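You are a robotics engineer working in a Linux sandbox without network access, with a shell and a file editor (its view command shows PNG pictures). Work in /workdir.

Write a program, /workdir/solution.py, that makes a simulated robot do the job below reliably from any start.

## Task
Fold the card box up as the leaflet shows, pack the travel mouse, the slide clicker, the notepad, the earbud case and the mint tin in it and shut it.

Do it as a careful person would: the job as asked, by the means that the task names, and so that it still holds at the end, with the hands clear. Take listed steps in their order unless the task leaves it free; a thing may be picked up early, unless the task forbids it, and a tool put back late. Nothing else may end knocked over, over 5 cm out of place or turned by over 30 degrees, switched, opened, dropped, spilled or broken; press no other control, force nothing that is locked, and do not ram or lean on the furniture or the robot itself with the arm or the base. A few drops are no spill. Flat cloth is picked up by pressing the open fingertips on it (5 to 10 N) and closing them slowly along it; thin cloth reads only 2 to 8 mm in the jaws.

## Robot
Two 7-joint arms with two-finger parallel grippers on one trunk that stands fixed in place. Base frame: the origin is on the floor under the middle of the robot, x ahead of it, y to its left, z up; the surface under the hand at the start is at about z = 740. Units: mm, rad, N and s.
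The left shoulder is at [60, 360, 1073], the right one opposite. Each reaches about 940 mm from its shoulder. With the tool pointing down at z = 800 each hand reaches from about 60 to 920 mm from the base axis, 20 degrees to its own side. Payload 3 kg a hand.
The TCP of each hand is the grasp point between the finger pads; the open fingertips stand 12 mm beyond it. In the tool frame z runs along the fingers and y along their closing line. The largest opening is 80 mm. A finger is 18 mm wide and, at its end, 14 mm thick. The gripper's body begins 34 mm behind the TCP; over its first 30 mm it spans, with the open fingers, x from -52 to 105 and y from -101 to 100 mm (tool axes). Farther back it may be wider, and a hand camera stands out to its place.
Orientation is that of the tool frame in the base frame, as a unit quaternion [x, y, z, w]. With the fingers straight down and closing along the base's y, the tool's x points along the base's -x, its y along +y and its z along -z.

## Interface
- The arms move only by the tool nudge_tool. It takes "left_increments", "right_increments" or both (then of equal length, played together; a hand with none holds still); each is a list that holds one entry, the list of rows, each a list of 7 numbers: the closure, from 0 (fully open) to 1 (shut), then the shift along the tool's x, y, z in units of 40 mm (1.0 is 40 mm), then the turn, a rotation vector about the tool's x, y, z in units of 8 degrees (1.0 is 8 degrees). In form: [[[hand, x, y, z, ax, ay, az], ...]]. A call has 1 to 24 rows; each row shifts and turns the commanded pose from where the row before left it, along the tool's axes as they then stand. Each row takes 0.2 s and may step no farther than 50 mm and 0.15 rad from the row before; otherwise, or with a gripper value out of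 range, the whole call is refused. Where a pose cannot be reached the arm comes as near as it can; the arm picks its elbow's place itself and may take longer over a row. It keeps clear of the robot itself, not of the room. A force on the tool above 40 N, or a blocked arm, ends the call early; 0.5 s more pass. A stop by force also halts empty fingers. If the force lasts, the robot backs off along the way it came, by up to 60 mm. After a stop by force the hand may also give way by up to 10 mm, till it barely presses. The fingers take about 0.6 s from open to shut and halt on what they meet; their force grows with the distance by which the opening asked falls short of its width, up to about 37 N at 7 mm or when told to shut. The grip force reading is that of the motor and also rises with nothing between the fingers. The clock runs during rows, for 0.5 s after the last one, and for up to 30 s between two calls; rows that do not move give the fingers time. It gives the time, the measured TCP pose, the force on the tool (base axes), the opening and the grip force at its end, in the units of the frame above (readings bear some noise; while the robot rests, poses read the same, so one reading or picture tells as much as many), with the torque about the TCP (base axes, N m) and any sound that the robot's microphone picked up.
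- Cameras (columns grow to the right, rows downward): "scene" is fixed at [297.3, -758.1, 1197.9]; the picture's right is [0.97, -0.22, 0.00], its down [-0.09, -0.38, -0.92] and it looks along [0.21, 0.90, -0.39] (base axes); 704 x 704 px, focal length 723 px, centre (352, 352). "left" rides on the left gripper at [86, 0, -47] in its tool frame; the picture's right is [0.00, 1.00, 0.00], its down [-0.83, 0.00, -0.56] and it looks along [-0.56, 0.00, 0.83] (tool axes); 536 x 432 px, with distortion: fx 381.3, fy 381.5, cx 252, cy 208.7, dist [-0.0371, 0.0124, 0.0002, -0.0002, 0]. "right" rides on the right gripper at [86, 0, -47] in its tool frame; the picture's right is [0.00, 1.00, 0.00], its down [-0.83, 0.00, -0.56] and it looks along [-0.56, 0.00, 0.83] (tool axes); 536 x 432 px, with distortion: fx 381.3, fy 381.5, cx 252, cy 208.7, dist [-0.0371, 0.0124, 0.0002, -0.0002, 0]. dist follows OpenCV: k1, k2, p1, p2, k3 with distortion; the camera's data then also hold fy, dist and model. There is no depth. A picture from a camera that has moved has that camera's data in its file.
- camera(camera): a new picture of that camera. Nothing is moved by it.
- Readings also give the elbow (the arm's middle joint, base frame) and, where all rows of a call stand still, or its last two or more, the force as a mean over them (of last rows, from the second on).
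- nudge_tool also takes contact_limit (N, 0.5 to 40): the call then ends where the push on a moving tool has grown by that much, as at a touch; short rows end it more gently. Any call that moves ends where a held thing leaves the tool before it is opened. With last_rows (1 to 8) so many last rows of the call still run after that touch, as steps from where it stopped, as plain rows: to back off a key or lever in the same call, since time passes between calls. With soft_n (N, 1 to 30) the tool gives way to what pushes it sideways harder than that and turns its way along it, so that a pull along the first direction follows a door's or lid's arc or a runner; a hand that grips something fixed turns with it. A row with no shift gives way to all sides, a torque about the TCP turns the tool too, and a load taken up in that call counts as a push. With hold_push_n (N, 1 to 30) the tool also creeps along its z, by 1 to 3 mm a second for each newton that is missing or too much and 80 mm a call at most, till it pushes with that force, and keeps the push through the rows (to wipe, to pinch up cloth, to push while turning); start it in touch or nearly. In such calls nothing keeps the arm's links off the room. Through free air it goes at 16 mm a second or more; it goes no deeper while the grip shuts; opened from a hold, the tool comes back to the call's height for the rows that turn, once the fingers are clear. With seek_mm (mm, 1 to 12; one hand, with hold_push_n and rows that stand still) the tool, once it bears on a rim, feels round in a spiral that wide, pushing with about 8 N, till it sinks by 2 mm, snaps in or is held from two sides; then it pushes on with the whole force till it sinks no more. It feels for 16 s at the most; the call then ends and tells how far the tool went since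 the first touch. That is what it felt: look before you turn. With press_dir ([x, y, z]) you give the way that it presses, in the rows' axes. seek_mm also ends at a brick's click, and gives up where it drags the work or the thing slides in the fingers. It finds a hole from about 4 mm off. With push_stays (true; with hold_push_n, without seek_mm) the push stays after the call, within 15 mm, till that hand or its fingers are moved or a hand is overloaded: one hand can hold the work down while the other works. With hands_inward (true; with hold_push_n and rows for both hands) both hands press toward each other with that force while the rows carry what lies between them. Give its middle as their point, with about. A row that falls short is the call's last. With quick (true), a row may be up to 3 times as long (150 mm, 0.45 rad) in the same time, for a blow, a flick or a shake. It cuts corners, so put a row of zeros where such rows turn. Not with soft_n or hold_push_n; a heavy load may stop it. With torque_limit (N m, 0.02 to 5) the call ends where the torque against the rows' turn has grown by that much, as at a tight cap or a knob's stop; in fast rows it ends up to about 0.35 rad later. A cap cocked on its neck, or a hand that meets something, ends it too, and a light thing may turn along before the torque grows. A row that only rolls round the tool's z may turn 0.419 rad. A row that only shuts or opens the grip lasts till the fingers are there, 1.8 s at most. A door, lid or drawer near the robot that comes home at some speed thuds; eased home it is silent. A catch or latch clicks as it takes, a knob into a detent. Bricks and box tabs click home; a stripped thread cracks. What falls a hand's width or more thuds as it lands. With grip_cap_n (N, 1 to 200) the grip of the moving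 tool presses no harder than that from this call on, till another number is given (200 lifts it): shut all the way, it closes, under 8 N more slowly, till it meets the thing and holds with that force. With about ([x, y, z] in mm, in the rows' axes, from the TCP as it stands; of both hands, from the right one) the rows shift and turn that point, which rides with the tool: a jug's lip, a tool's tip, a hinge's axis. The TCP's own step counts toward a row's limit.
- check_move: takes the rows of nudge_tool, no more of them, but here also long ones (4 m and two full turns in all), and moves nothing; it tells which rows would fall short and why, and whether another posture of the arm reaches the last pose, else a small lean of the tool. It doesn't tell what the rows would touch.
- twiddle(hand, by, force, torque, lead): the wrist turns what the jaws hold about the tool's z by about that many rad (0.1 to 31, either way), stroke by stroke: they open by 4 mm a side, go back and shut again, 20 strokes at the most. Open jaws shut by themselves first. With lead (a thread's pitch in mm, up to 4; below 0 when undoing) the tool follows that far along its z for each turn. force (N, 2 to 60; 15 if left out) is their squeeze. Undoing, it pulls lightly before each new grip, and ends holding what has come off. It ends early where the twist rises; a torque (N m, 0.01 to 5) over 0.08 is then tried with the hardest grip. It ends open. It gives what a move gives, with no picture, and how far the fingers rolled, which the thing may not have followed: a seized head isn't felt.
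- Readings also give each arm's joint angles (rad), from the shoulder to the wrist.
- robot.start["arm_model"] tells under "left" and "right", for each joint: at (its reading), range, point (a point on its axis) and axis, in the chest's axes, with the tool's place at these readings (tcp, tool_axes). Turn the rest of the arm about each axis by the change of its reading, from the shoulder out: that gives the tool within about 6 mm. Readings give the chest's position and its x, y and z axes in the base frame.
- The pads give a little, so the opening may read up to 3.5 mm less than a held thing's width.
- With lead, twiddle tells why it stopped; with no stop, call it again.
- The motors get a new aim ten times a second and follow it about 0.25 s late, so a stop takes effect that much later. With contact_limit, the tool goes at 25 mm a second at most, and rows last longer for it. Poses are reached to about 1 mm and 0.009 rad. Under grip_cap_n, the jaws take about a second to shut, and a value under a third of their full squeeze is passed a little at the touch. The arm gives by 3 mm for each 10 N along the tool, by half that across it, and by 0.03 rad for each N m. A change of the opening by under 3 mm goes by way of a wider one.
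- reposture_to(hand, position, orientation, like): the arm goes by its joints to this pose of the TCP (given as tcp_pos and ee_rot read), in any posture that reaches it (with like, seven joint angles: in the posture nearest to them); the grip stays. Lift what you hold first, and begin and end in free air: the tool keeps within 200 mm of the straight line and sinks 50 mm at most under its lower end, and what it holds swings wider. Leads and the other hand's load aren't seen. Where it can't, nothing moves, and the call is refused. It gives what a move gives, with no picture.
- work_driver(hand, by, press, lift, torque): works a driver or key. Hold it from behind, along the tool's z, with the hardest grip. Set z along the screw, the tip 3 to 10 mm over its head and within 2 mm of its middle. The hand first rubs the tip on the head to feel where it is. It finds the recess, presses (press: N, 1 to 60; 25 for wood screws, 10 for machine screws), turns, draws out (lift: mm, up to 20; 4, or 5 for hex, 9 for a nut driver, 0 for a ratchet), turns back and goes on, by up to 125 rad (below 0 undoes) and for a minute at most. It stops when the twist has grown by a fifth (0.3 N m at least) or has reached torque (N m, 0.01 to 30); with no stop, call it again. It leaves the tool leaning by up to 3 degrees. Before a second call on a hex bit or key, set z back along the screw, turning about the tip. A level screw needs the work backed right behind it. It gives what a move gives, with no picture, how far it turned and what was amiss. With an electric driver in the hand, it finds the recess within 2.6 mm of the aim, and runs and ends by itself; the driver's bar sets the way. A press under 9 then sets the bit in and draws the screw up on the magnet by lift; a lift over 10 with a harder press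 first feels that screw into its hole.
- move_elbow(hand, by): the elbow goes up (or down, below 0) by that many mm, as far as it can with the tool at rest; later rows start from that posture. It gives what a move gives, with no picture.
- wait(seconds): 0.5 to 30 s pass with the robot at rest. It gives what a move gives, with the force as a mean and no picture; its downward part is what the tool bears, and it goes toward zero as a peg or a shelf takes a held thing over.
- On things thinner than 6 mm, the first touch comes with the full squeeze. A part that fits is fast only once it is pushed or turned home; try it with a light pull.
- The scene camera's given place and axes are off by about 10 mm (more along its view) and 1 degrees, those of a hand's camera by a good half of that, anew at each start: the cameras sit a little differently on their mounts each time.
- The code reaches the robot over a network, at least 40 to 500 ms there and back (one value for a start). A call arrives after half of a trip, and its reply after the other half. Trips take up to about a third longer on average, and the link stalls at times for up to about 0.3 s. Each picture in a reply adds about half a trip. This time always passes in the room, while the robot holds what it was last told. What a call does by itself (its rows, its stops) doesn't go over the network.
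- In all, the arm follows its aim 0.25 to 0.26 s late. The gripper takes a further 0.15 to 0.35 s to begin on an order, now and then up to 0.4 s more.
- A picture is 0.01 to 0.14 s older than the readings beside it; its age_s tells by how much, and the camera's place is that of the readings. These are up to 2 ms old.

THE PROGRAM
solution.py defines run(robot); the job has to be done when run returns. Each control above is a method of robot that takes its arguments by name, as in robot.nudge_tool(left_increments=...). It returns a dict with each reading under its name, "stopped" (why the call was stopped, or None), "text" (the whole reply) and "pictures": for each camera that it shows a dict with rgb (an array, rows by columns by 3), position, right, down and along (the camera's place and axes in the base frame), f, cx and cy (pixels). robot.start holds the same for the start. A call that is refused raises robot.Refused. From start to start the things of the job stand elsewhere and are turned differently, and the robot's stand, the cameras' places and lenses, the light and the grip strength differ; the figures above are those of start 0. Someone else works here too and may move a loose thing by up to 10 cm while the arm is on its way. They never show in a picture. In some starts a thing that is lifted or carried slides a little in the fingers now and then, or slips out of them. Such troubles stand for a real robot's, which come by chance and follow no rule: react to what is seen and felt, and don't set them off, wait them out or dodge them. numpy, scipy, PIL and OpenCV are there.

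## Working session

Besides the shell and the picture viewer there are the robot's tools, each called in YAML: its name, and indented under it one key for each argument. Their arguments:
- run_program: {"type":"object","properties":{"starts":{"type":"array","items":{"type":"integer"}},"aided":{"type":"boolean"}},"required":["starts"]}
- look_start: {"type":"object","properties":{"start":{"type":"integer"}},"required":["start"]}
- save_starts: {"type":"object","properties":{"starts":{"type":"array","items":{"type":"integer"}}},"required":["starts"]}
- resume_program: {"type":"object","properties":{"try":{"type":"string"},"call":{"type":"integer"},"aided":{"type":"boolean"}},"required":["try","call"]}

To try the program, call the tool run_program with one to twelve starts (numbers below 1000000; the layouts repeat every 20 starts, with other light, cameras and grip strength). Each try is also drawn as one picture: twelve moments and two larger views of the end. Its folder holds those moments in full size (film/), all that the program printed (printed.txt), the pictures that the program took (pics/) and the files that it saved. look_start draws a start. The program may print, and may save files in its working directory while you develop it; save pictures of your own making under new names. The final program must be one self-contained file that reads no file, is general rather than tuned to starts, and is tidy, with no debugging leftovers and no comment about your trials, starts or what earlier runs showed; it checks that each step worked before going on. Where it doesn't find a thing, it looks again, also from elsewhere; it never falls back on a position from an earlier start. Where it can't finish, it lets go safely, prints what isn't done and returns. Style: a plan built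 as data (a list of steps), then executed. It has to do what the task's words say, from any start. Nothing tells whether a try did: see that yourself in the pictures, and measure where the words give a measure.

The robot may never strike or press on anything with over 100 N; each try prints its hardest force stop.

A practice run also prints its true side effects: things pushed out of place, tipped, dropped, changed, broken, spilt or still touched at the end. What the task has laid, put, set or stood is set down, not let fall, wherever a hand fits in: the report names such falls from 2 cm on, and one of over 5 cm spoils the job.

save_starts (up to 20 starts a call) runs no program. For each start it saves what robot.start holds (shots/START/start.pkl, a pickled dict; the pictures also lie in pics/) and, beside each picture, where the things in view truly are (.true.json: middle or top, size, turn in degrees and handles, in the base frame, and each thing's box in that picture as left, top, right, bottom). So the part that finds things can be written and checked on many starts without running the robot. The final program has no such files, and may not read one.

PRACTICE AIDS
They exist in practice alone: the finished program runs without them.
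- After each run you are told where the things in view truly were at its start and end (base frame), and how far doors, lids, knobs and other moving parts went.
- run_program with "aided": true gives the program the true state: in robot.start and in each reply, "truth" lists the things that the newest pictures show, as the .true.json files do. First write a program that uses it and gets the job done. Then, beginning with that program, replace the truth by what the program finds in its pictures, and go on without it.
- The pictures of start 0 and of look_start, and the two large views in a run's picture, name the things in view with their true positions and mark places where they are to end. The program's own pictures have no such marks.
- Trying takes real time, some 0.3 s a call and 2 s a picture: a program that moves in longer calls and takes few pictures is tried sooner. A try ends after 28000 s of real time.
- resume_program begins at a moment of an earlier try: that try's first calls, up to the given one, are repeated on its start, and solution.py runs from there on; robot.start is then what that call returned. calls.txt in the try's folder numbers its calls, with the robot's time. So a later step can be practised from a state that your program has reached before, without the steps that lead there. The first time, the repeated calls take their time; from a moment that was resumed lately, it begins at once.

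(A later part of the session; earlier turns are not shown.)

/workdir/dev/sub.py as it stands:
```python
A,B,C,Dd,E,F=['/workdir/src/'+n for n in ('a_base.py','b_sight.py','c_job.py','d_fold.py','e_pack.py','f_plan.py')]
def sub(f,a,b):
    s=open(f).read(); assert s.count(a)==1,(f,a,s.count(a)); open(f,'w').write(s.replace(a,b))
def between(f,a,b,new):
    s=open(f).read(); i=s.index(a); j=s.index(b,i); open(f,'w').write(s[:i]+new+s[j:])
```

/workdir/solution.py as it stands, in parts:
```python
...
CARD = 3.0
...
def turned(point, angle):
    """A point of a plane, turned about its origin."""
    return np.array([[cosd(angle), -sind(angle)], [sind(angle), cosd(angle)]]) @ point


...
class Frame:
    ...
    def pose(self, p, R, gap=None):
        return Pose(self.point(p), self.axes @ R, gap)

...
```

View /workdir/pics/lid107.png

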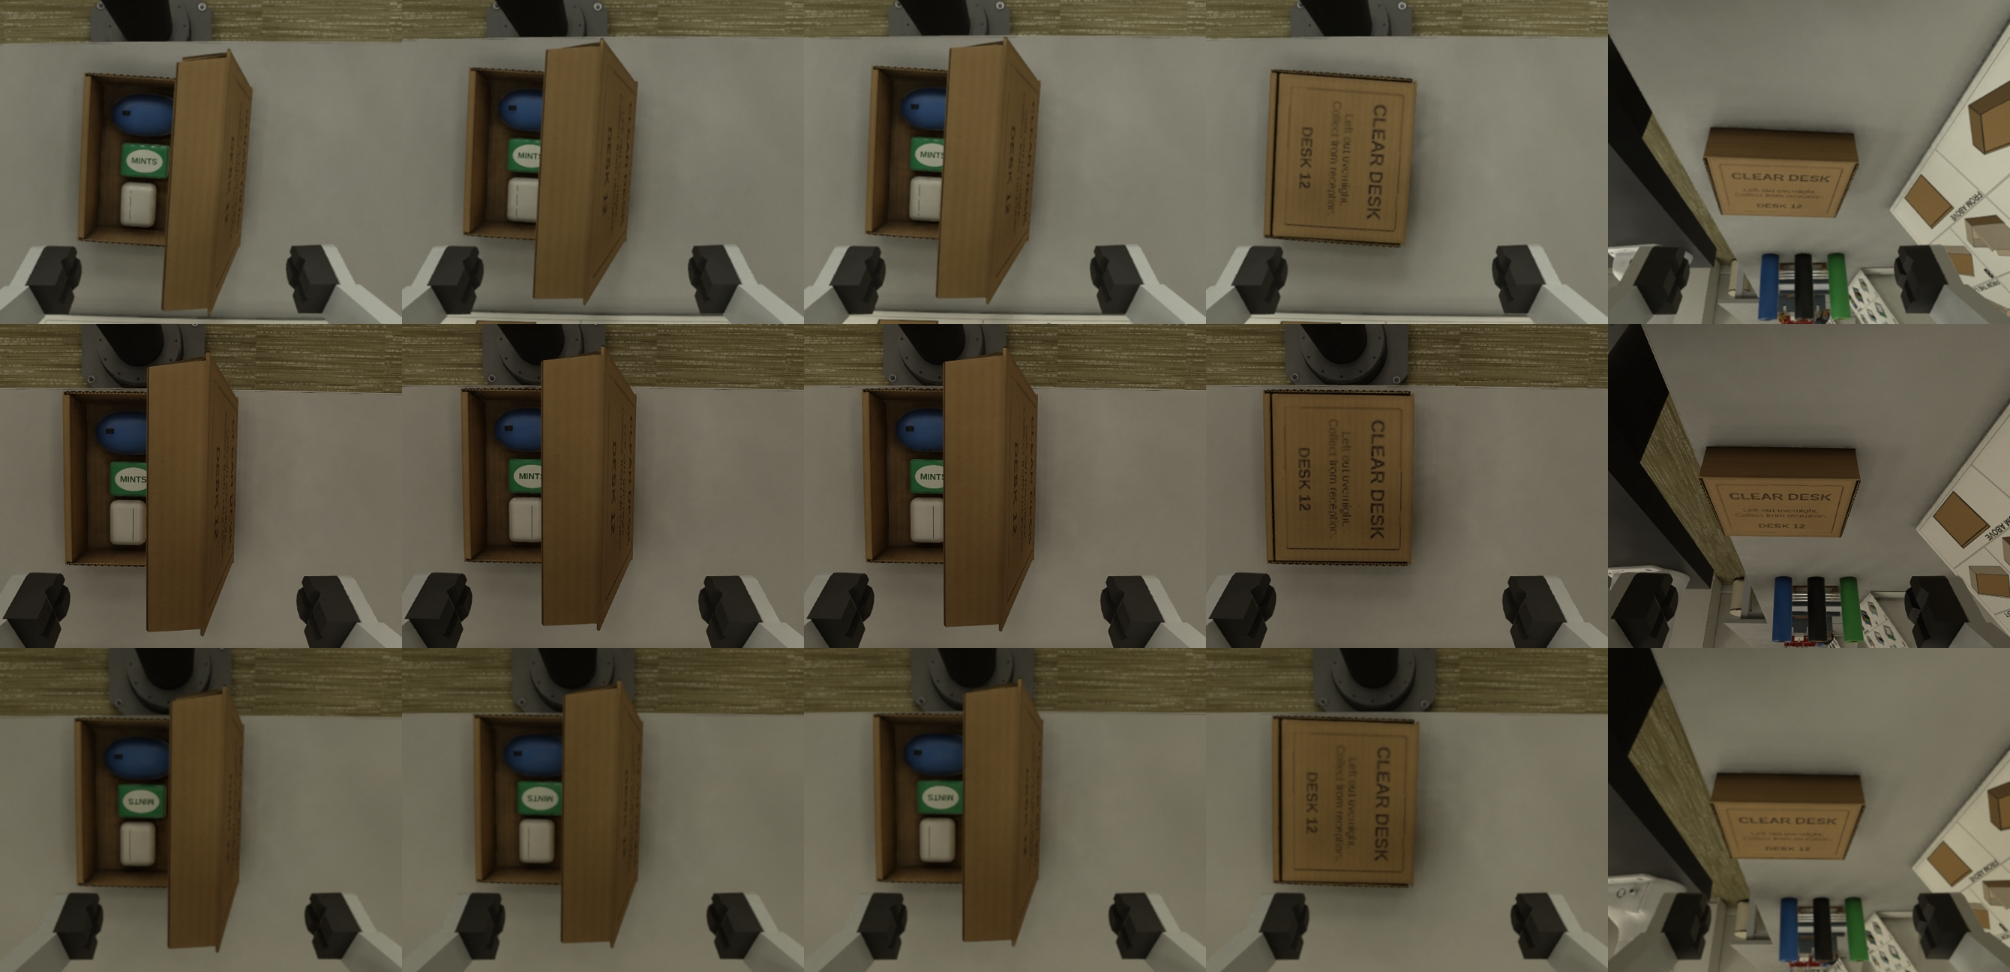

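```bash
cd /workdir && cat src/e_pack.py
```

```text
# ---------------------------------------------------------------- packing

GRIP_HEIGHT = 19.5              # of the TCP over what the thing rests on
CARRY_HEIGHT = 84.0             # over the table: the thing just clears the walls
ROOM = 8.0                      # more clearance than this is no better
ALL_ROUND = vec(0, 0, 330), vec(-110, 0, 330), vec(40, -100, 330), vec(40, 100, 330)      # views of a fallen thing
INSIDE = np.array([(90, 200, 16), (-90, 200, 16), (-90, -70, 16), (90, -70, 16)])      # within the shut lid's wings and flap


def aloft(job, pose):
    return Pose(vec(*pose.p[:2], job.table + CARRY_HEIGHT), pose.R)


def footprint(solid, scale=1.0):
    """Points round the thing, level with its top."""
    face = solid.faces(solid.frame.point(1e4 * UP))[0]
    return solid.frame.point(resample(face * (scale, scale, 0), 5)[0] + solid.extent[2] * UP)


def surroundings(job, name):
    """Points on all that the hand must keep clear of when it handles this thing."""
    points = [footprint(solid, scale) for other, solid in job.things.items() if other != name for scale in (1, 0.6, 0.2)]
    points += [footprint(roll) - UP * depth for roll in job.rolls for depth in range(0, 151, 25)]
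    points += [job.leaflet.point([LEAFLET * (u, v, u) for u in np.linspace(0, 1, 18)]) for v in np.linspace(-0.5, 0.5, 24)]
    for frame, face in zip(job.box.parts(job.box.state)[1:], job.box.faces(job.box.frame.point(25 * UP))[1:]):
        edge = frame.point(resample(face, 6)[0])
        points.append(np.c_[edge[:, :2], np.minimum(edge[:, 2], job.table + 44)])
    return np.concatenate(points)


def clearance(points, pose, blocks):
    """The least distance from the points to blocks at this pose; below 0 where they overlap."""
    local = Frame(pose.p, pose.R).local(points[np.linalg.norm(points[:, :2] - pose.p[:2], axis=1) < 140])
    beyond = np.abs(local[:, None] - blocks.mean(1)) - (blocks[:, 1] - blocks[:, 0]) / 2
    distances = np.linalg.norm(np.maximum(beyond, 0), axis=2) + np.minimum(beyond.max(2), 0)
    return min(distances.min(initial=np.inf), 2 * ROOM)


def hand_room(arm, points, pose):
    return clearance(points, pose, hand_blocks(pose.gap)) if abs(arm.twist(pose)) < 152 else -np.inf


def thing_room(points, solid, frame):
    """The clearance round the thing if it lay at this frame."""
    x, y, _ = solid.extent / 2 - 0.15 * solid.radii
    return clearance(points, Pose(frame.origin, frame.axes), np.array([((-x, -y, -20), (x, y, 70))]))


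def best_grasp(job, points, solid, frame):
    """How much clearance the best grasp on the thing at this frame has beyond the least that will do, and that grasp."""
    arm, (width, length, _), options = job.right, solid.extent, []
    spares, least = ((12, 6), -3) if job.is_in_box(frame.origin) else ((20, 10), 3)
    for heading, along, spare in product(range(90, 450, 90 if width == length else 180), (0, -0.1, 0.1), spares):
        axes = downward(heading)
        pose = frame.pose(axes[:, 0] * along * length + UP * GRIP_HEIGHT, axes, min(width + spare, OPEN))
        room = hand_room(arm, points, pose)
        options.append((min(room, ROOM) - 15 * abs(along) + spare / 10 - abs(arm.twist(pose)) / 200, room - least, pose))
    return best_of(options)[0][1:]


def best_drag(job, name):
    """Where to set the fingertips on a thing's top, and how to move them, to bring it to the freest place."""
    arm, solid, points = job.right, job.things[name], surroundings(job, name)
    frame, moves, tops = solid.frame, [], []
    for distance, bearing in product((8, 25, 45, 65, 90, 120), range(0, 360, 20)):
        move = distance * vec(cosd(bearing), sind(bearing))
        path = [Frame(frame.origin + move * share, frame.axes) for share in (0.2, 0.4, 0.6, 0.8, 1)]
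        passage = min(thing_room(points, solid, on_way) for on_way in path)
        if passage > min(thing_room(points, solid, frame), 0) - 2 and job.edge.local(path[-1].origin)[0] > 50:
            room = best_grasp(job, points, solid, path[-1])[0]
            moves.append((min(room, ROOM + 1) + min(passage, ROOM) - distance / 30, move))
    for (x, y), heading, lean in product(((0, 0), (0, -0.15), (0, 0.15), (0, -0.3), (0, 0.3), (-0.22, 0), (0.22, 0)),
                                         range(0, 360, 15), (DRAG_LEAN, -DRAG_LEAN, -22, 30)):
        top = frame.pose(solid.extent * (x, y, 1) + EDGE_TIP * UP, downward(heading) @ rot(EY, lean), 0)
        room, cost = hand_room(arm, points, top), 20 * np.hypot(x, y) + abs(lean) / 5 + abs(arm.twist(top)) / 100
        if room > 0:
            tops.append((min(room, ROOM) - cost, cost, top))
    options = []
    for (merit, move), (_, cost, top) in product(best_of(moves, 8), best_of(tops, 40)):
        room = min(hand_room(arm, points, top._replace(p=top.p + move * share)) for share in (0, 0.3, 0.6, 1))
        if room > 0:
            options.append((merit + min(room, ROOM) - cost, top, move))
    if not options:
        raise Hitch(f'the hand cannot get at the {name}')
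    return best_of(options)[0][1:]


def draw_clear(job, name):
    """Slide a thing that the jaws cannot get round to a freer place."""
    arm, solid = job.right, job.things[name]
    top, move = best_drag(job, name)
    arm.travel(top._replace(p=top.p + 15 * UP))
    if not arm.shift(-20 * UP, step=2, contact_limit=3):
        raise Hitch(f'the fingertips have not met the {name}')
    arm.press(6, 3)
    arm.shift(move, step=8, rest=1)
    arm.shift(50 * UP)
    solid.state[:2] += move[:2]


def see_thing(job, name, view):
    """Find the thing in this view, at or near the place where it was; tell whether it is there."""
    solid = job.things[name]
    before = solid.state.copy()
    for widely in (False, True):
        if widely and solid.spot(view, [before], 120, job.could_rest(name)) < 0.6:
            break
        solid.state[3:] = job.table + CARD * job.is_in_box(solid.frame.origin), 0, 0
        if solid.settle(view) > 0.5:
            return True
        solid.state = before.copy()
    solid.state = before
    return False


def pick_up(job, name):
    """Hover over the thing, make sure of its place, grip it and lift it; returns the grasp in the thing's frame."""
    arm, solid = job.right, job.things[name]
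    for _ in range(6):
        room, grasp = best_grasp(job, surroundings(job, name), solid, solid.frame)
        if room < 0:
            draw_clear(job, name)
            continue
        planned = solid.frame
        arm.travel(aloft(job, grasp)._replace(gap=grasp.gap))
        if not see_thing(job, name, job.view(arm)):
            raise Hitch(f'the {name} is not seen under the hand')
        if np.abs(planned.local(solid.frame.point(solid.points)) - solid.points).max() < 6:
            break
    else:
        raise Hitch(f'the {name} was not within the grasp')
    hold = planned.local_pose(grasp)
    grasp = solid.frame.pose(*hold[:2], grasp.gap)
    arm.go(grasp._replace(p=grasp.p + 35 * UP), rest=1)
    if arm.go(grasp, step=5, contact_limit=5) and arm.pos[2] > grasp.p[2] + 3:
        raise Hitch(f'the hand has met something on its way to the {name}')
    arm.grip(0, grip_cap_n=20)
    check_grip(job, name)
    take(job, name, aloft(job, arm.aim), step=15)
    return hold


def check_grip(job, name):
    if not -7 < job.right.gap - job.things[name].extent[0] < 3:
        job.things[name].state[:2] = job.right.pos[:2]
        raise Hitch(f'the {name} is not in the jaws')


def take(job, name, *way, **options):
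    """Move the hand that holds the thing, and stop if it slips out."""
    if job.right.go(*way, laden=True, **options) or job.right.gap < 12:
        job.things[name].state[:2] = job.right.pos[:2]
        raise Hitch(f'the {name} has slipped from the jaws')


def best_spot(job, name, hold, place, heading, push):
    """The hand's pose that sets the thing down at or near its place in the box, with the most room to spare."""
    solid, points, options = job.things[name], surroundings(job, name), []
    bounds = np.concatenate([points, job.box.frame.point(resample(INSIDE, 6)[0])])
    for flip, x, y in product((0, 180), range(-9, 10, 3), range(-9, 10, 3)):
        frame = Frame(*job.box.frame.pose(vec(*place, CARD) + (x, y, 0), downward(heading + flip) @ hold.R.T)[:2])
        pose = frame.pose(*hold[:2], solid.extent[0] + 5)
        pushed = Frame(frame.origin + job.box.frame.axes @ vec(*push) * 0.8, frame.axes)
        room = min(hand_room(job.right, points, pose) + 3, ROOM - 2, *(thing_room(bounds, solid, f) for f in (frame, pushed)))
        options.append((room - np.hypot(x, y) / 5 - abs(job.right.twist(pose) - job.right.twist(job.right.aim)) / 200, pose))
    return best_of(options)[0][1]


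def carry_low(job, name, goal):
    """Take the held thing to a pose at the same height, turning it where there is room; else go over the top."""
    arm, points = job.right, surroundings(job, name)
    start = arm.aim
    h0, h1 = arm.heading(start), arm.heading(goal)
    for window in ((0, 0.8), (0.35, 0.8), (0.6, 0.8)):
        way = [Pose(start.p + (goal.p - start.p) * u, downward(np.interp(u, window, (h0, h1))))
               for u in np.linspace(0, 1, 21)[1:]]
        rooms = [clearance(points, pose, hand_blocks(arm.gap)) for pose in (start, *way)]
        if min(rooms) >= min(rooms[0] - 1, ROOM):
            break
    else:
        way = arm.route(goal, HIGH)
    take(job, name, *way)


def lower(arm, pose):
    """Lower the held thing till it bears; tell whether the hand came down to about this pose."""
    if not arm.go(Pose(pose.p + 18 * UP, pose.R), step=6, contact_limit=5):
        arm.go(Pose(pose.p - 4 * UP, pose.R), step=3, contact_limit=3)
    return arm.pos[2] < pose.p[2] + 14


def leave(arm, gap):
    arm.grip(gap, rest=1, grip_cap_n=200)
    arm.shift(65 * UP, step=15)


def see_all_round(job, name):
    """Find a thing near its last place, however it lies; tell whether it is there."""
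    solid = job.things[name]
    before = np.r_[solid.state[:3], job.table, 0, 0]
    views = [job.view_down(vec(*before[:2], job.table) + offset) for offset in ALL_ROUND]
    solid.state = before.copy()
    if solid.spot_tumbled(views, 150, job.could_rest(name)) > 0.6:
        return True
    solid.state = before
    return False


def tumbled_grasp(job, name):
    """The clearance of the best grasp across a level axis of a tumbled thing, and that grasp."""
    solid, options = job.things[name], [(-np.inf, -np.inf, None)]
    body, (width, length, normal) = solid.frame.point(solid.points), solid.frame.axes.T
    points, lowest = surroundings(job, name), max(job.table + GRIP_HEIGHT, body[:, 2].max() - 26)
    for (across, along), flip in product(((width, length), (length, width)), (1, -1)):
        axes = tool(-UP, flip * np.cross(across, UP))
        gap = np.ptp(body @ axes[:, 1]) + 12
        if gap < OPEN + 4 and abs(across[2]) < 0.55:
            for shift, aside in product((0, -10, 10, -20, 20), (0, -4, 4)):
                place = body.mean(0) + along * shift + normal * aside
                rise = max(lowest - place[2], 0)
                pose = Pose(place + UP * rise, axes, min(gap, OPEN))
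                room = hand_room(job.right, points, pose)
                cost = (abs(shift) + abs(aside) + 2 * rise) / 6 + abs(job.right.twist(pose)) / 200
                options.append((min(room, 5) - cost, room, pose))
    return best_of(options)[0][1:]


def free_pose(job, name):
    """The hand's pose that lays the thing, as it is held, flattest on a free part of the table."""
    arm, points = job.right, surroundings(job, name)
    normal = arm.aim.R.T @ job.things[name].frame.axes[:, 2]
    lean = max(range(-30, 31, 10), key=lambda lean: abs((rot(EY, lean) @ normal)[2]))
    options = []
    for X, Y, heading in product(range(-40, 201, 30), range(-400, -140, 30), range(0, 360, 30)):
        pose = Pose(job.box.frame.point([X, Y, 30]), downward(heading) @ rot(EY, lean), OPEN)
        if job.is_free(pose.p[:2]) and job.edge.local(pose.p)[0] > 70:
            space = min(np.linalg.norm(points[:, :2] - pose.p[:2], axis=1).min(), 90)
            cost = np.linalg.norm(pose.p - arm.pos) / 30 + abs(arm.twist(pose) - arm.twist(arm.aim)) / 50
            options.append((space / 2 + min(hand_room(arm, points, pose), ROOM) - cost, pose))
    return best_of(options)[0][1]


def lift_out(job, name, grasp):
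    """Take a tumbled thing as it lies, and set it down on the table."""
    arm, height = job.right, job.table + CARRY_HEIGHT + 35
    arm.travel(grasp._replace(p=vec(*grasp.p[:2], height)))
    arm.go(grasp, step=5, contact_limit=5)
    arm.grip(0, grip_cap_n=20)
    pose = free_pose(job, name)
    take(job, name, Pose(vec(*grasp.p[:2], height), grasp.R), step=15)
    carry_low(job, name, Pose(vec(*pose.p[:2], height), pose.R))
    take(job, name, Pose(vec(*pose.p[:2], height - 35), pose.R))
    job.things[name].state[:2] = arm.pos[:2]
    arm.shift(UP * (job.table + GRIP_HEIGHT - arm.pos[2]), step=5, contact_limit=4)
    arm.shift(2 * UP)
    leave(arm, min(arm.gap + 20, OPEN))


def topple(job, name):
    """Draw a thing off what it leans on, or tip it over, with the fingertips on its top."""
    arm, solid, points = job.right, job.things[name], surroundings(job, name)
    body = solid.frame.point(solid.points)
    crest = body[body[:, 2] > body[:, 2].max() - 4].mean(0)
    downhill, options = solid.frame.axes[:, 2] * (1, 1, 0), []
    for bearing, heading, ahead in product(range(0, 360, 30), range(0, 360, 30), (0, 5, 10)):
        way = vec(cosd(bearing), sind(bearing))
        top = Pose(crest + way * ahead + UP * TIP, downward(heading), 0)
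        room = min(hand_room(arm, points, top._replace(p=top.p + (way - UP / 3) * distance)) for distance in (0, 25, 50))
        space = min(np.linalg.norm((points - crest - way * distance)[:, :2], axis=1).min() for distance in (35, 55))
        merit = 2 * min(room, 4) + min(space, 35) / 2 + 20 * abs(way @ downhill) - ahead / 3 - abs(arm.twist(top)) / 100
        options.append((merit, top, way))
    _, top, way = best_of(options)[0]
    arm.travel(top._replace(p=top.p + 20 * UP))
    arm.shift(UP * (job.table + GRIP_HEIGHT - arm.pos[2]), step=3, contact_limit=3)
    arm.shift(way * 50, step=3, hold_push_n=6)
    arm.sync()
    arm.shift(UP * 65, step=15)
    solid.state[:2] += way[:2] * 25


def bring_to_rest(job, name):
    """Find a thing that may have slipped from the jaws, and bring it to rest on a face; tell whether it was found."""
    solid = job.things[name]
    for _ in range(4):
        if not see_all_round(job, name):
            return False
        across, along, _ = solid.frame.axes.T
        if solid.state[3] < job.table + 12:
            if solid.tilt < 10:
                return True
            if abs(across[2]) > 0.98 and solid.extent[0] < 36:         # a slim thing fits under the lid on its side too
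                job.things[name] = Solid(solid.colour, solid.extent[::-1], solid.radii[::-1], solid.state[3])
                job.things[name].state[:3] = *solid.state[:2], np.degrees(np.arctan2(-along[0], along[1]))
                return True
        room, grasp = tumbled_grasp(job, name)
        if room > 0:
            lift_out(job, name, grasp)
        else:
            topple(job, name)
    raise Hitch(f'the {name} does not lie flat')


def look_into_box(job):
    view = job.see_box(arm=job.right)
    return [name for name in job.things if job.is_in_box(job.things[name].frame.origin) and see_thing(job, name, view)]


def push_along(job, name, goal):
    """Push a thing over the floor of the box to this place, with the fingertips."""
    arm, solid, frame = job.right, job.things[name], job.box.frame
    start = frame.local(solid.frame.origin)
    axis = np.argmax(np.abs(goal - start[:2]))
    way = np.eye(3)[axis] * np.sign(goal[axis] - start[axis])
    behind = start + way * (np.min((frame.local(footprint(solid)) - start) @ way) - FINGER) + UP * GRIP_HEIGHT
    points = surroundings(job, name)
    poses = [frame.pose(behind - 6 * way + aside * np.cross(UP, way), downward(90 * axis), 6) for aside in (0, -4, 4, -8, 8)]
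    pose = max(poses, key=lambda pose: min(hand_room(arm, points, pose), 4))
    arm.travel(pose._replace(p=pose.p + 45 * UP))
    if arm.go(pose, step=5, contact_limit=4):
        raise Hitch(f'the fingertips do not fit in beside the {name}')
    arm.shift(frame.axes @ way * (6 + abs(goal[axis] - start[axis])), step=4, contact_limit=6)
    arm.shift(-4 * frame.axes @ way)
    arm.shift(65 * UP, step=15)
    solid.state[:2] = frame.point(start + way * abs(goal[axis] - start[axis]))[:2]


def restow(job):
    """Push packed things that have been shifted back to their places."""
    look_into_box(job)
    for name, place in job.packed.items():
        if np.abs(job.box.frame.local(job.things[name].frame.origin)[:2] - place).max() > 8:
            with suppress(Hitch):
                push_along(job, name, place)
            look_into_box(job)


def pack(job, name, place, heading, push=(0, 0)):
    """Set a thing down at a place in the box, with the hand at that heading, and push it on to make room for the next."""
    arm = job.right
    job.park(job.left)
    if job.hitches:
        restow(job)
    if not job.hitches or not bring_to_rest(job, name) or job.hitches % 3 == 0:
        job.see_things(name)
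    hold = pick_up(job, name)
    solid = job.things[name]
    origin = solid.frame.pose(*hold[:2], solid.extent[0] + 10)
    pose = best_spot(job, name, hold, place, heading, push)
    carry_low(job, name, aloft(job, pose))
    check_grip(job, name)
    if not lower(arm, pose):
        take(job, name, aloft(job, pose), step=15)
        carry_low(job, name, aloft(job, origin))
        lower(arm, origin)
        leave(arm, origin.gap)
        raise Hitch(f'the {name} does not go down into its place')
    check_grip(job, name)
    leave(arm, pose.gap)
    turned = pose.R @ hold.R.T
    solid.state[:] = *(pose.p - turned @ hold.p)[:2], np.degrees(np.arctan2(turned[1, 0], turned[0, 0])), job.table + CARD, 0, 0
    if name not in look_into_box(job):
        raise Hitch(f'the {name} is not seen in the box')
    if np.abs(job.box.frame.local(solid.frame.origin)[:2] - place).max() > 14:
        raise Hitch(f'the {name} is not in its place')
    if any(push):
        push_along(job, name, np.add(place, push))
        if name not in look_into_box(job):
            raise Hitch(f'the {name} is not seen in the box')
    X, Y, _ = job.box.frame.local(footprint(solid)).T
    if np.abs(X).max() > INSIDE[0, 0] or Y.min() < INSIDE[2, 1]:
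        raise Hitch(f'the {name} lies in the way of the lid')
    job.packed[name] = job.box.frame.local(solid.frame.origin)[:2]
```

```bash
cd /workdir && sed -n 1,314p src/b_sight.py; sed -n 404,470p src/b_sight.py
```

```text
# ---------------------------------------------------------------- pictures

def ramp(value, low, high):
    return np.clip((value - low) / (high - low), 0, 1)


def resample(loop, spacing):
    """Points along a closed polygon, about `spacing` apart, with the unit vectors of their sides."""
    sides = np.roll(loop, -1, 0) - loop
    lengths = np.linalg.norm(sides, axis=1)
    ends = np.cumsum(lengths)
    along = np.arange(spacing / 2, ends[-1], spacing)
    side = np.searchsorted(ends, along)
    direction = sides[side] / lengths[side, None]
    return loop[side] + direction * (along - ends[side] + lengths[side])[:, None], direction


class Lens:
    """What is learnt about a hand's camera: how it sits on its mount, and how it shows grey."""

    def __init__(self):
        self.mount = np.zeros(6)        # turn (degrees) and shift, in the camera's axes
        self.grey = None

    def learn_grey(self, rgb):
        pixels = cv2.blur(rgb, (5, 5))[::4, ::4].reshape(-1, 3)
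        pixels = pixels[(pixels[:, 1] > np.median(pixels[:, 1])) & (pixels.max(1) < 245)]
        tints = np.log(pixels / pixels[:, 1:2])
        tint = vec(0.02, 0, -0.12)
        for radius in (0.2, 0.15, 0.12, 0.1, 0.08):
            near = np.linalg.norm(tints - tint, axis=1) < radius
            tint = np.median(tints[near], 0) if near.any() else tint
        self.grey = np.exp(tint).astype(np.float32)


class View:
    """A hand camera's picture, white-balanced, with the means to project into it."""

    def __init__(self, picture, lens, hand, other_hand):
        self.camera, self.lens = picture, lens
        rgb = picture['rgb'].astype(np.float32) + 2
        if lens.grey is None:
            lens.learn_grey(rgb)
        self.sharp = cv2.GaussianBlur(rgb, (0, 0), 0.7) / lens.grey
        self.soft = np.log(cv2.GaussianBlur(rgb, (0, 0), 1.2) / lens.grey)
        self.maps = {}
        self.free = np.ones(rgb.shape[:2], np.float32)
        for side in (-1, 1):
            finger = [(x, side * (hand.gap / 2 + y), z) for x in (-11, 11)
                      for y, z in ((-2, 14), (17, 14), (-2, -30), (45, -30))]
            self.hide(Frame(hand.p, hand.R).point(finger))
        for low, high in hand_blocks(other_hand.gap):
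            self.hide(Frame(other_hand.p, other_hand.R).point(list(product(*zip(low - 4, high + 4)))))

    def hide(self, corners):
        """Leave out the part of the picture that a body with these corners covers."""
        if self.frame().local(corners)[:, 2].min() > 5:
            cv2.fillConvexPoly(self.free, cv2.convexHull(self.project(corners).astype(np.int32)), 0)

    def frame(self, mount=None):
        mount = self.lens.mount if mount is None else mount
        axes = np.column_stack([self.camera[k] for k in ('right', 'down', 'along')])
        return Frame(self.camera['position'] + axes @ mount[3:], axes @ from_rotvec(np.radians(mount[:3])))

    def project(self, points, mount=None):
        c = self.camera
        p = self.frame(mount).local(points)
        depth = np.maximum(p[..., 2], 5)
        x, y = p[..., 0] / depth, p[..., 1] / depth
        k1, k2, p1, p2, k3 = c.get('dist', np.zeros(5))
        r2 = np.minimum(x * x + y * y, 1.5)
        radial = 1 + r2 * (k1 + r2 * (k2 + r2 * k3))
        x, y = (x * radial + 2 * p1 * x * y + p2 * (r2 + 2 * x * x),
                y * radial + 2 * p2 * x * y + p1 * (r2 + 2 * y * y))
        return np.stack([c['cx'] + c['f'] * x, c['cy'] + c.get('fy', c['f']) * y], -1)

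    def onto(self, points, height):
        """Where the rays through these points meet the level plane at `height`."""
        eye = self.frame().origin
        return eye + (points - eye) * ((height - eye[2]) / np.minimum(points[..., 2:] - eye[2], -1))

    @staticmethod
    def sample(image, uv):
        uv = np.asarray(uv, np.float32)
        values = cv2.remap(image, uv.reshape(-1, uv.shape[-2], 2), None, cv2.INTER_LINEAR)
        return values.reshape(uv.shape[:-1])

    def hue(self, name):
        """Two images for a colour: one with its sharp edges, one that steps by about 1 onto it."""
        if name not in self.maps:
            r, g, b = cv2.split(self.sharp)
            red, light, blue = cv2.split(self.soft)
            red, blue = red - light, blue - light
            self.maps[name] = {
                'card': lambda: (r - b, ramp(red, 0.05, 0.11) * ramp(-blue, 0.08, 0.18) * ramp(blue - 2 * -red, -0.55, -0.4)),
                'blue': lambda: (b - r, ramp(blue - red, 0.15, 0.45)),
                'yellow': lambda: (g - b, ramp(-blue - 2 * red, 0.25, 0.55)),
                'green': lambda: (g - r, ramp(-red, 0.08, 0.25) * ramp(-blue, -0.25, -0.15)),
                'black': lambda: (-g, -light / 0.7 - ramp(np.hypot(red, blue), 0.25, 0.5)),
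                'white': lambda: (b, (light + blue) / 0.3 - 2 * ramp(blue - red, 0.2, 0.45)),
            }[name]()
        return self.maps[name]

    def plan(self, image, corner, cells, cell, height):
        """The image laid out on a level plane (rows along x), and which of its cells are seen."""
        x, y = np.meshgrid(*(corner[k] + cell * np.arange(cells[k]) for k in (0, 1)), indexing='ij')
        uv = self.project(np.dstack([x, y, np.full(x.shape, height)]))
        return self.sample(image, uv), self.sample(self.free, uv) > 0.99


# ---------------------------------------------------------------- shapes

SPACING = 3.0                   # between the points of an outline
ATTITUDES = [(0, 0, 0), (22, 0, 0), (0, 90, 0), (0, 0, 90)] + [      # how a fallen thing may lie: its rise and tilts
    (0, *tilts) for a in (-65, -35, 35, 65) for tilts in ((a, 0), (0, a))]
Fit = namedtuple('Fit', 'share length doubt')       # of the visible outline matched; errors of the state


class Shape:
    """A body of known form and colour. Its state is x, y, yaw, the height it rests at, and any fold angles."""

    def __init__(self, colour, state):
        self.colour, self.state = colour, np.array(state, float)

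    @property
    def frame(self):
        return self.parts(self.state)[0]

    def parts(self, state):
        return [Frame(vec(state[0], state[1], state[3]), rot(UP, state[2]))]

    def faces(self, eye):
        """The polygons that make up the shape as seen from `eye`, one for each part, in that part's axes."""
        raise NotImplementedError

    def rim(self, view):
        """Points on the visible outline: their parts, places on them, pixels and outward normals."""
        frames, rows = self.parts(self.state), []
        body = np.zeros(view.free.shape, np.float32)
        for part, face in enumerate(self.faces(view.frame().origin)):
            local, direction = resample(face, SPACING)
            uv = view.project(frames[part].point(local))
            tangent = view.project(frames[part].point(local + 0.5 * direction)) - uv
            normal = tangent[:, ::-1] * (1, -1) / (np.linalg.norm(tangent, axis=1)[:, None] + 1e-9)
            normal *= np.sign(cv2.contourArea(uv.astype(np.float32), oriented=True))
            cv2.fillPoly(body, [np.round(uv * 8).astype(np.int32)], 1, shift=3)
            rows.append((np.full(len(uv), part), local, uv, normal, np.linalg.norm(tangent, axis=1)))
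        part, local, uv, normal, length = (np.concatenate(column) for column in zip(*rows))
        across = uv[:, None] + normal[:, None] * np.array([-4.0, 3, 6, 9])[:, None]
        keep = (view.sample(body, across)[:, 1:].max(1) < 0.1) & (view.sample(view.free, across).min(1) > 0.99) & (length > 0.1)
        return part[keep], local[keep], uv[keep], normal[keep]

    def match(self, view, reach):
        """Pair the outline with the nearest edges of the shape's colour, up to `reach` pixels off."""
        part, local, uv, normal = self.rim(view)
        if not len(uv):
            return part, local, uv, normal, np.zeros(0, bool)
        offsets = np.arange(-reach - 4.0, reach + 5)
        across = uv[:, None] + normal[:, None] * offsets[:, None]
        sharp, like = (view.sample(image, across) for image in view.hue(self.colour))
        free = view.sample(view.free, across) > 0.99
        slope = sharp[:, 2:-4] - sharp[:, 4:-2]
        true_edge = (like[:, :-8] + like[:, 1:-7] - like[:, 7:-1] - like[:, 8:] > 0.9) & free[:, :-8] & free[:, 8:]
        true_edge &= (slope[:, 1:-1] >= slope[:, :-2]) & (slope[:, 1:-1] > slope[:, 2:])
        merit = slope[:, 1:-1] * true_edge * np.exp(-0.5 * (offsets[4:-4] / reach) ** 2)
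        best, each = merit.argmax(1), np.arange(len(uv))
        before, peak, after = (slope[each, best + k] for k in range(3))
        fraction = np.clip(0.5 * (before - after) / np.minimum(before - 2 * peak + after, -1e-6), -1, 1)
        edge = uv + normal * (offsets[4:-4][best] + fraction)[:, None]
        return part, local, edge, normal, merit.max(1) > 0

    def place(self, state, part, local):
        frames = self.parts(state)
        axes, origins = np.array([f.axes for f in frames]), np.array([f.origin for f in frames])
        return np.einsum('nij,nj->ni', axes[part], local) + origins[part]

    def fit(self, views, spread, reaches=(16, 10, 6, 4, 3), calibrate=False):
        """Move the state, within its `spread`, till the outline lies on the edges in the views.

        With `calibrate` the cameras' mounts are fitted too.
        """
        lenses = list({id(view.lens): view.lens for view in views}.values()) if calibrate else []
        size = len(self.state)
        prior = np.concatenate([self.state] + [np.zeros(6) for _ in lenses])
        spread = np.concatenate([spread] + [(0.7, 0.7, 0.7, 6, 6, 6) for _ in lenses])
        values = np.concatenate([self.state] + [lens.mount for lens in lenses])
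        free = np.flatnonzero(spread)

        def misfit(values):
            mounts = {id(lens): values[size + 6 * k:size + 6 * k + 6] for k, lens in enumerate(lenses)}
            errors = []
            for view, (part, local, edge, normal, ok) in zip(views, matches):
                uv = view.project(self.place(values[:size], part[ok], local[ok]), mounts.get(id(view.lens)))
                errors.append(((uv - edge[ok]) * normal[ok]).sum(1))
            return np.concatenate(errors)

        for reach in reaches:
            matches = [self.match(view, reach) for view in views]
            error = misfit(values)
            slopes = np.column_stack([(misfit(values + 0.05 * np.eye(len(values))[k]) - error) / 0.05 for k in free])
            change = np.zeros(len(free))
            for scale in (1.0, 0.5, 0.3, 0.25):
                weight = 0.25 / (1 + ((error + slopes @ change) / max(1.0, scale * reach)) ** 2) ** 2
                normal_matrix = (slopes.T * weight) @ slopes + np.diag(spread[free] ** -2.0)
                pull = (prior - values)[free] / spread[free] ** 2 - (slopes.T * weight) @ error
                change = np.linalg.solve(normal_matrix, pull)
            values[free] += change
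            self.state = values[:size].copy()
            for k, lens in enumerate(lenses):
                lens.mount = values[size + 6 * k:size + 6 * k + 6].copy()
        doubt = np.zeros(len(values))
        doubt[free] = np.sqrt(np.diag(np.linalg.inv(normal_matrix)))
        matched = (np.abs(misfit(values)) < max(reaches[-1] - 1.5, 2.5)).sum()
        return Fit(matched / max(sum(len(match[0]) for match in matches), 1), matched * SPACING, doubt[:size])

    def search(self, view, radius, turns, cell, count=1):
        """The states near the present one that best cover patches of the shape's colour, each with its merit."""
        present, height, found = self.state.copy(), self.state[3], []
        half = int(self.size / cell) + 8
        wide = int(radius / cell)
        corner = present[:2] - (wide + half) * cell
        like, seen = view.plan(view.hue(self.colour)[1], corner, [2 * (wide + half) + 1] * 2, cell, height)
        if self.colour in ('black', 'white'):
            like = like - np.median(like[seen]) if seen.any() else like
        else:
            like = cv2.morphologyEx(like, cv2.MORPH_CLOSE, np.ones((15, 15))) if self.colour == 'green' else like
        like = ((np.clip(like, 0, 2 if self.colour == 'white' else 1) * 2 - 1) * seen).astype(np.float32)
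        for turn in turns:
            self.state[2] = present[2] + turn
            body = np.zeros((2 * half + 1,) * 2, np.float32)
            for frame, face in zip(self.parts(self.state), self.faces(view.frame().origin)):
                cells = (view.onto(frame.point(face), height)[:, :2] - present[:2]) / cell + half
                cv2.fillPoly(body, [np.round(cells[:, ::-1] * 8).astype(np.int32)], 1, shift=3)
            ring = cv2.dilate(body, np.ones((9, 9))) - body
            found.append(cv2.matchTemplate(like, body / body.sum() - ring / ring.sum(), cv2.TM_CCORR))
        self.state = present
        found, states = np.array(found), []
        for _ in range(count):
            k, i, j = np.unravel_index(found.argmax(), found.shape)
            move = np.r_[(i - wide) * cell, (j - wide) * cell, turns[k], np.zeros(len(present) - 3)]
            states.append((found[k, i, j], present + move))
            found[:, max(i - 8, 0):i + 9, max(j - 8, 0):j + 9] = -np.inf
        return states


class Solid(Shape):
    """A block whose corners are rounded with three radii. Its state ends with its tilt about its width and its length."""

    def __init__(self, colour, extent, radii, table):
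        super().__init__(colour, [0, 0, 0, table, 0, 0])
        self.extent, self.radii = extent, radii = np.array(extent, float), np.array(radii, float)
        rays = np.array([(cosd(a) * cosd(e), sind(a) * cosd(e), sind(e))
                         for a in np.arange(7.5, 360, 15) for e in (-80, -50, -25, -5, 5, 25, 50, 80)])
        self.points = np.sign(rays) * (extent / 2 - radii) + rays * radii + UP * extent[2] / 2
        self.size = 1.5 * np.linalg.norm(self.points, axis=1).max()
        self.turns = np.zeros(1) if np.all(2 * radii[:2] == extent[0]) else np.arange(0.0, 180, 12)

    @property
    def tilt(self):
        """How far it is from lying flat, either side up."""
        return abs(wrap(np.linalg.norm(self.state[4:]), 180))

    def parts(self, state):
        axes = rot(UP, state[2]) @ from_rotvec(np.radians(vec(*state[4:])))
        x, y, _ = state[:3] - axes[:, 2] * self.extent[2] / 2
        return [Frame(vec(x, y, state[3] - (self.points @ axes[2]).min()), axes)]

    def faces(self, eye):
        eye = self.frame.local(eye)
        rays = (self.points - eye) @ tool(-eye, EX + EY)
        flat = rays[:, :2] / np.maximum(rays[:, 2:], 1)
        return [self.points[cv2.convexHull(flat.astype(np.float32), returnPoints=False)[:, 0]]]

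    def share(self, fit, views):
        """How much of its whole outline a fit to these views has matched."""
        faces = [self.faces(view.frame().origin)[0] for view in views]
        return fit.length / sum(np.linalg.norm(face - np.roll(face, 1, 0), axis=1).sum() for face in faces)

    def settle(self, view):
        """Fit the thing, as it lies flat, to a view; returns how well."""
        close = np.linalg.norm(view.frame().origin - self.frame.origin) < 220       # a millimetre is several pixels
        spread = np.array([20, 20, 20 * self.turns.any(), 0, 0, 0])
        return self.share(self.fit([view], spread, (16, 12, 9, 7, 7) if close else (14, 10, 7, 5, 4)), [view])

    def spot(self, view, centres, radius, allowed=lambda state: True):
        """Look for the thing, lying flat, round the centres and move it to where it fits best; returns how well."""
        before, found, fits = self.state, [], []
        for centre in centres:
            self.state = np.array([*centre[:2], 0, before[3], 0, 0])
            found += self.search(view, radius, self.turns, 3.0, 3 + radius // 15)
        for _, self.state in best_of([(merit, state) for merit, state in found if allowed(state)], 6):
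            fits.append((self.settle(view), self.state))
        share, self.state = best_of([(0.0, before), *fits])[0]
        if 0.4 < share < 0.85:                  # the fit may have stopped short
            fits.append((self.settle(view), self.state))
            share, self.state = best_of(fits)[0]
        return share

    def spot_tumbled(self, views, radius, allowed):
        """Look for the thing round its place, at any tilt, and move it to where it fits the views best; returns how well."""
        before, fits = self.state, []
        for k, (rise, *tilt) in enumerate(ATTITUDES):
            self.state = np.r_[before[:3], before[3] + rise, tilt]
            found = self.search(views[0], radius, self.turns, 3.0, 8)
            spread = np.array([20, 20, 20, 8, 20, 20] if k else [20, 20, 20, 1, 0, 0])
            for _, self.state in [(merit, state) for merit, state in found if allowed(state)][:2]:
                share = self.share(self.fit(views, spread, (18, 14, 10, 7, 5, 4, 3)), views)
                if self.state[3] > before[3] - 3:
                    fits.append((share + 0.1 * (k == 0), self.state))
        share, self.state = best_of([(0.0, before), *fits])[0]
        return share



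# ---------------------------------------------------------------- the table

LEAFLET = vec(193, 420, 265)     # its depth, width and height as it leans
MAP_CORNER, MAP_CELLS, MAP_CELL = np.array([120.0, -600.0]), (470, 680), 2.0


def along_lines(steps, slope):
    """Shear a map so that its lines x = x0 + slope * y become rows."""
    shifts = np.round(slope * (MAP_CORNER[1] / MAP_CELL + np.arange(steps.shape[1]))).astype(int)
    return np.take_along_axis(steps, np.clip(np.arange(len(steps))[:, None] + shifts, 0, len(steps) - 1), 0)


def table_maps(view, table):
    """Maps of the table's plane: brightness against the table's own, likeness to card, and what is seen."""
    light, seen = view.plan(view.soft[..., 2], MAP_CORNER, MAP_CELLS, MAP_CELL, table)
    red, _ = view.plan(view.soft[..., 0], MAP_CORNER, MAP_CELLS, MAP_CELL, table)
    card, _ = view.plan(view.hue('card')[1], MAP_CORNER, MAP_CELLS, MAP_CELL, table)
    grey = seen & (np.abs(red - light) < 0.1) & (light > np.log(45))
    level = np.median(light[grey]) if grey.any() else 0.0
    return light - level, card, cv2.erode(seen.astype(np.uint8), np.ones((13, 1))) > 0


def ahead(image, cells):
    """The map as it is some cells farther from the robot, averaged over four cells."""
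    return np.roll(cv2.blur(image, (1, 4)), -cells, 0)


def find_table_edge(views, table):
    """A point and the direction (degrees from y) of the edge where the dark floor gives way to the table."""
    steps = 0
    for view in views:
        light, _, seen = table_maps(view, table)
        top = ramp(light, -0.65, -0.3)
        steps = np.maximum(steps, np.maximum(ahead(top, 3) - ahead(top, -1) - ahead(top, -12), 0) * seen)
    merit, x, slope = max((rows.max(), rows.argmax(), slope) for slope in np.arange(-0.1, 0.101, 0.005)
                          for rows in [along_lines(steps, slope).sum(1)])
    if merit * MAP_CELL < 150:
        raise Hitch("the table's edge was not found")
    return Frame(vec(MAP_CORNER[0] + (x + 0.5) * MAP_CELL, 0, table), rot(UP, -np.degrees(np.arctan(slope))))


def find_leaflet(views, table, beyond):
    """The middle and the axes of the foot of the leaflet: a bright edge with a shadow before it."""
    total, count = 0, 0
    for view in views:
        light, card, seen = table_maps(view, table)
        step = np.clip(ahead(light, 4) - ahead(light, -2), 0, 0.4) * ramp(ahead(light, 4), -0.15, 0.05)
        seen &= ahead(card, -3) < 0.3
        total, count = total + (step - 0.12) * seen, count + seen
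    steps = (total / np.maximum(count, 1)).astype(np.float32)
    steps[:int((beyond - MAP_CORNER[0]) / MAP_CELL)] = 0
    found = []
    for slope in np.arange(-0.3, 0.301, 0.01):
        cells = int(LEAFLET[1] / MAP_CELL / np.hypot(1, slope))
        sums = cv2.boxFilter(along_lines(steps, slope), -1, (cells, 1), normalize=False, borderType=cv2.BORDER_CONSTANT)
        i, j = np.unravel_index(sums.argmax(), sums.shape)
        x, y = MAP_CORNER + MAP_CELL * np.array([i, j])
        found.append((sums.max() * MAP_CELL, x + slope * y, y, slope))
    merit, x, y, slope = max(found)
    if merit < 15:
        raise Hitch('the leaflet was not found')
    return Frame(vec(x, y, table), rot(UP, -np.degrees(np.arctan(slope))))
```

```bash
cd /workdir && python3 - <<'E'
exec(open('/workdir/dev/sub.py').read())
sub(E,"""    turned = pose.R @ hold.R.T
    solid.state[:] = *(pose.p - turned @ hold.p)[:2], np.degrees(np.arctan2(turned[1, 0], turned[0, 0])), job.table + CARD, 0, 0
""","""    axes = pose.R @ hold.R.T
    solid.state[:] = *(pose.p - axes @ hold.p)[:2], np.degrees(np.arctan2(axes[1, 0], axes[0, 0])), job.table + CARD, 0, 0
""")
E
python3 dev/build.py final && diff solution.py dev/final_107.py; cp solution.py dev/final_108.py; grep -n "open(\|truth\|pickle\|imwrite" solution.py
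```

```text
1832,1833c1832,1833
<     axes = pose.R @ hold.R.T
<     solid.state[:] = *(pose.p - axes @ hold.p)[:2], np.degrees(np.arctan2(axes[1, 0], axes[0, 0])), job.table + CARD, 0, 0
---
>     turned = pose.R @ hold.R.T
>     solid.state[:] = *(pose.p - turned @ hold.p)[:2], np.degrees(np.arctan2(turned[1, 0], turned[0, 0])), job.table + CARD, 0, 0
```

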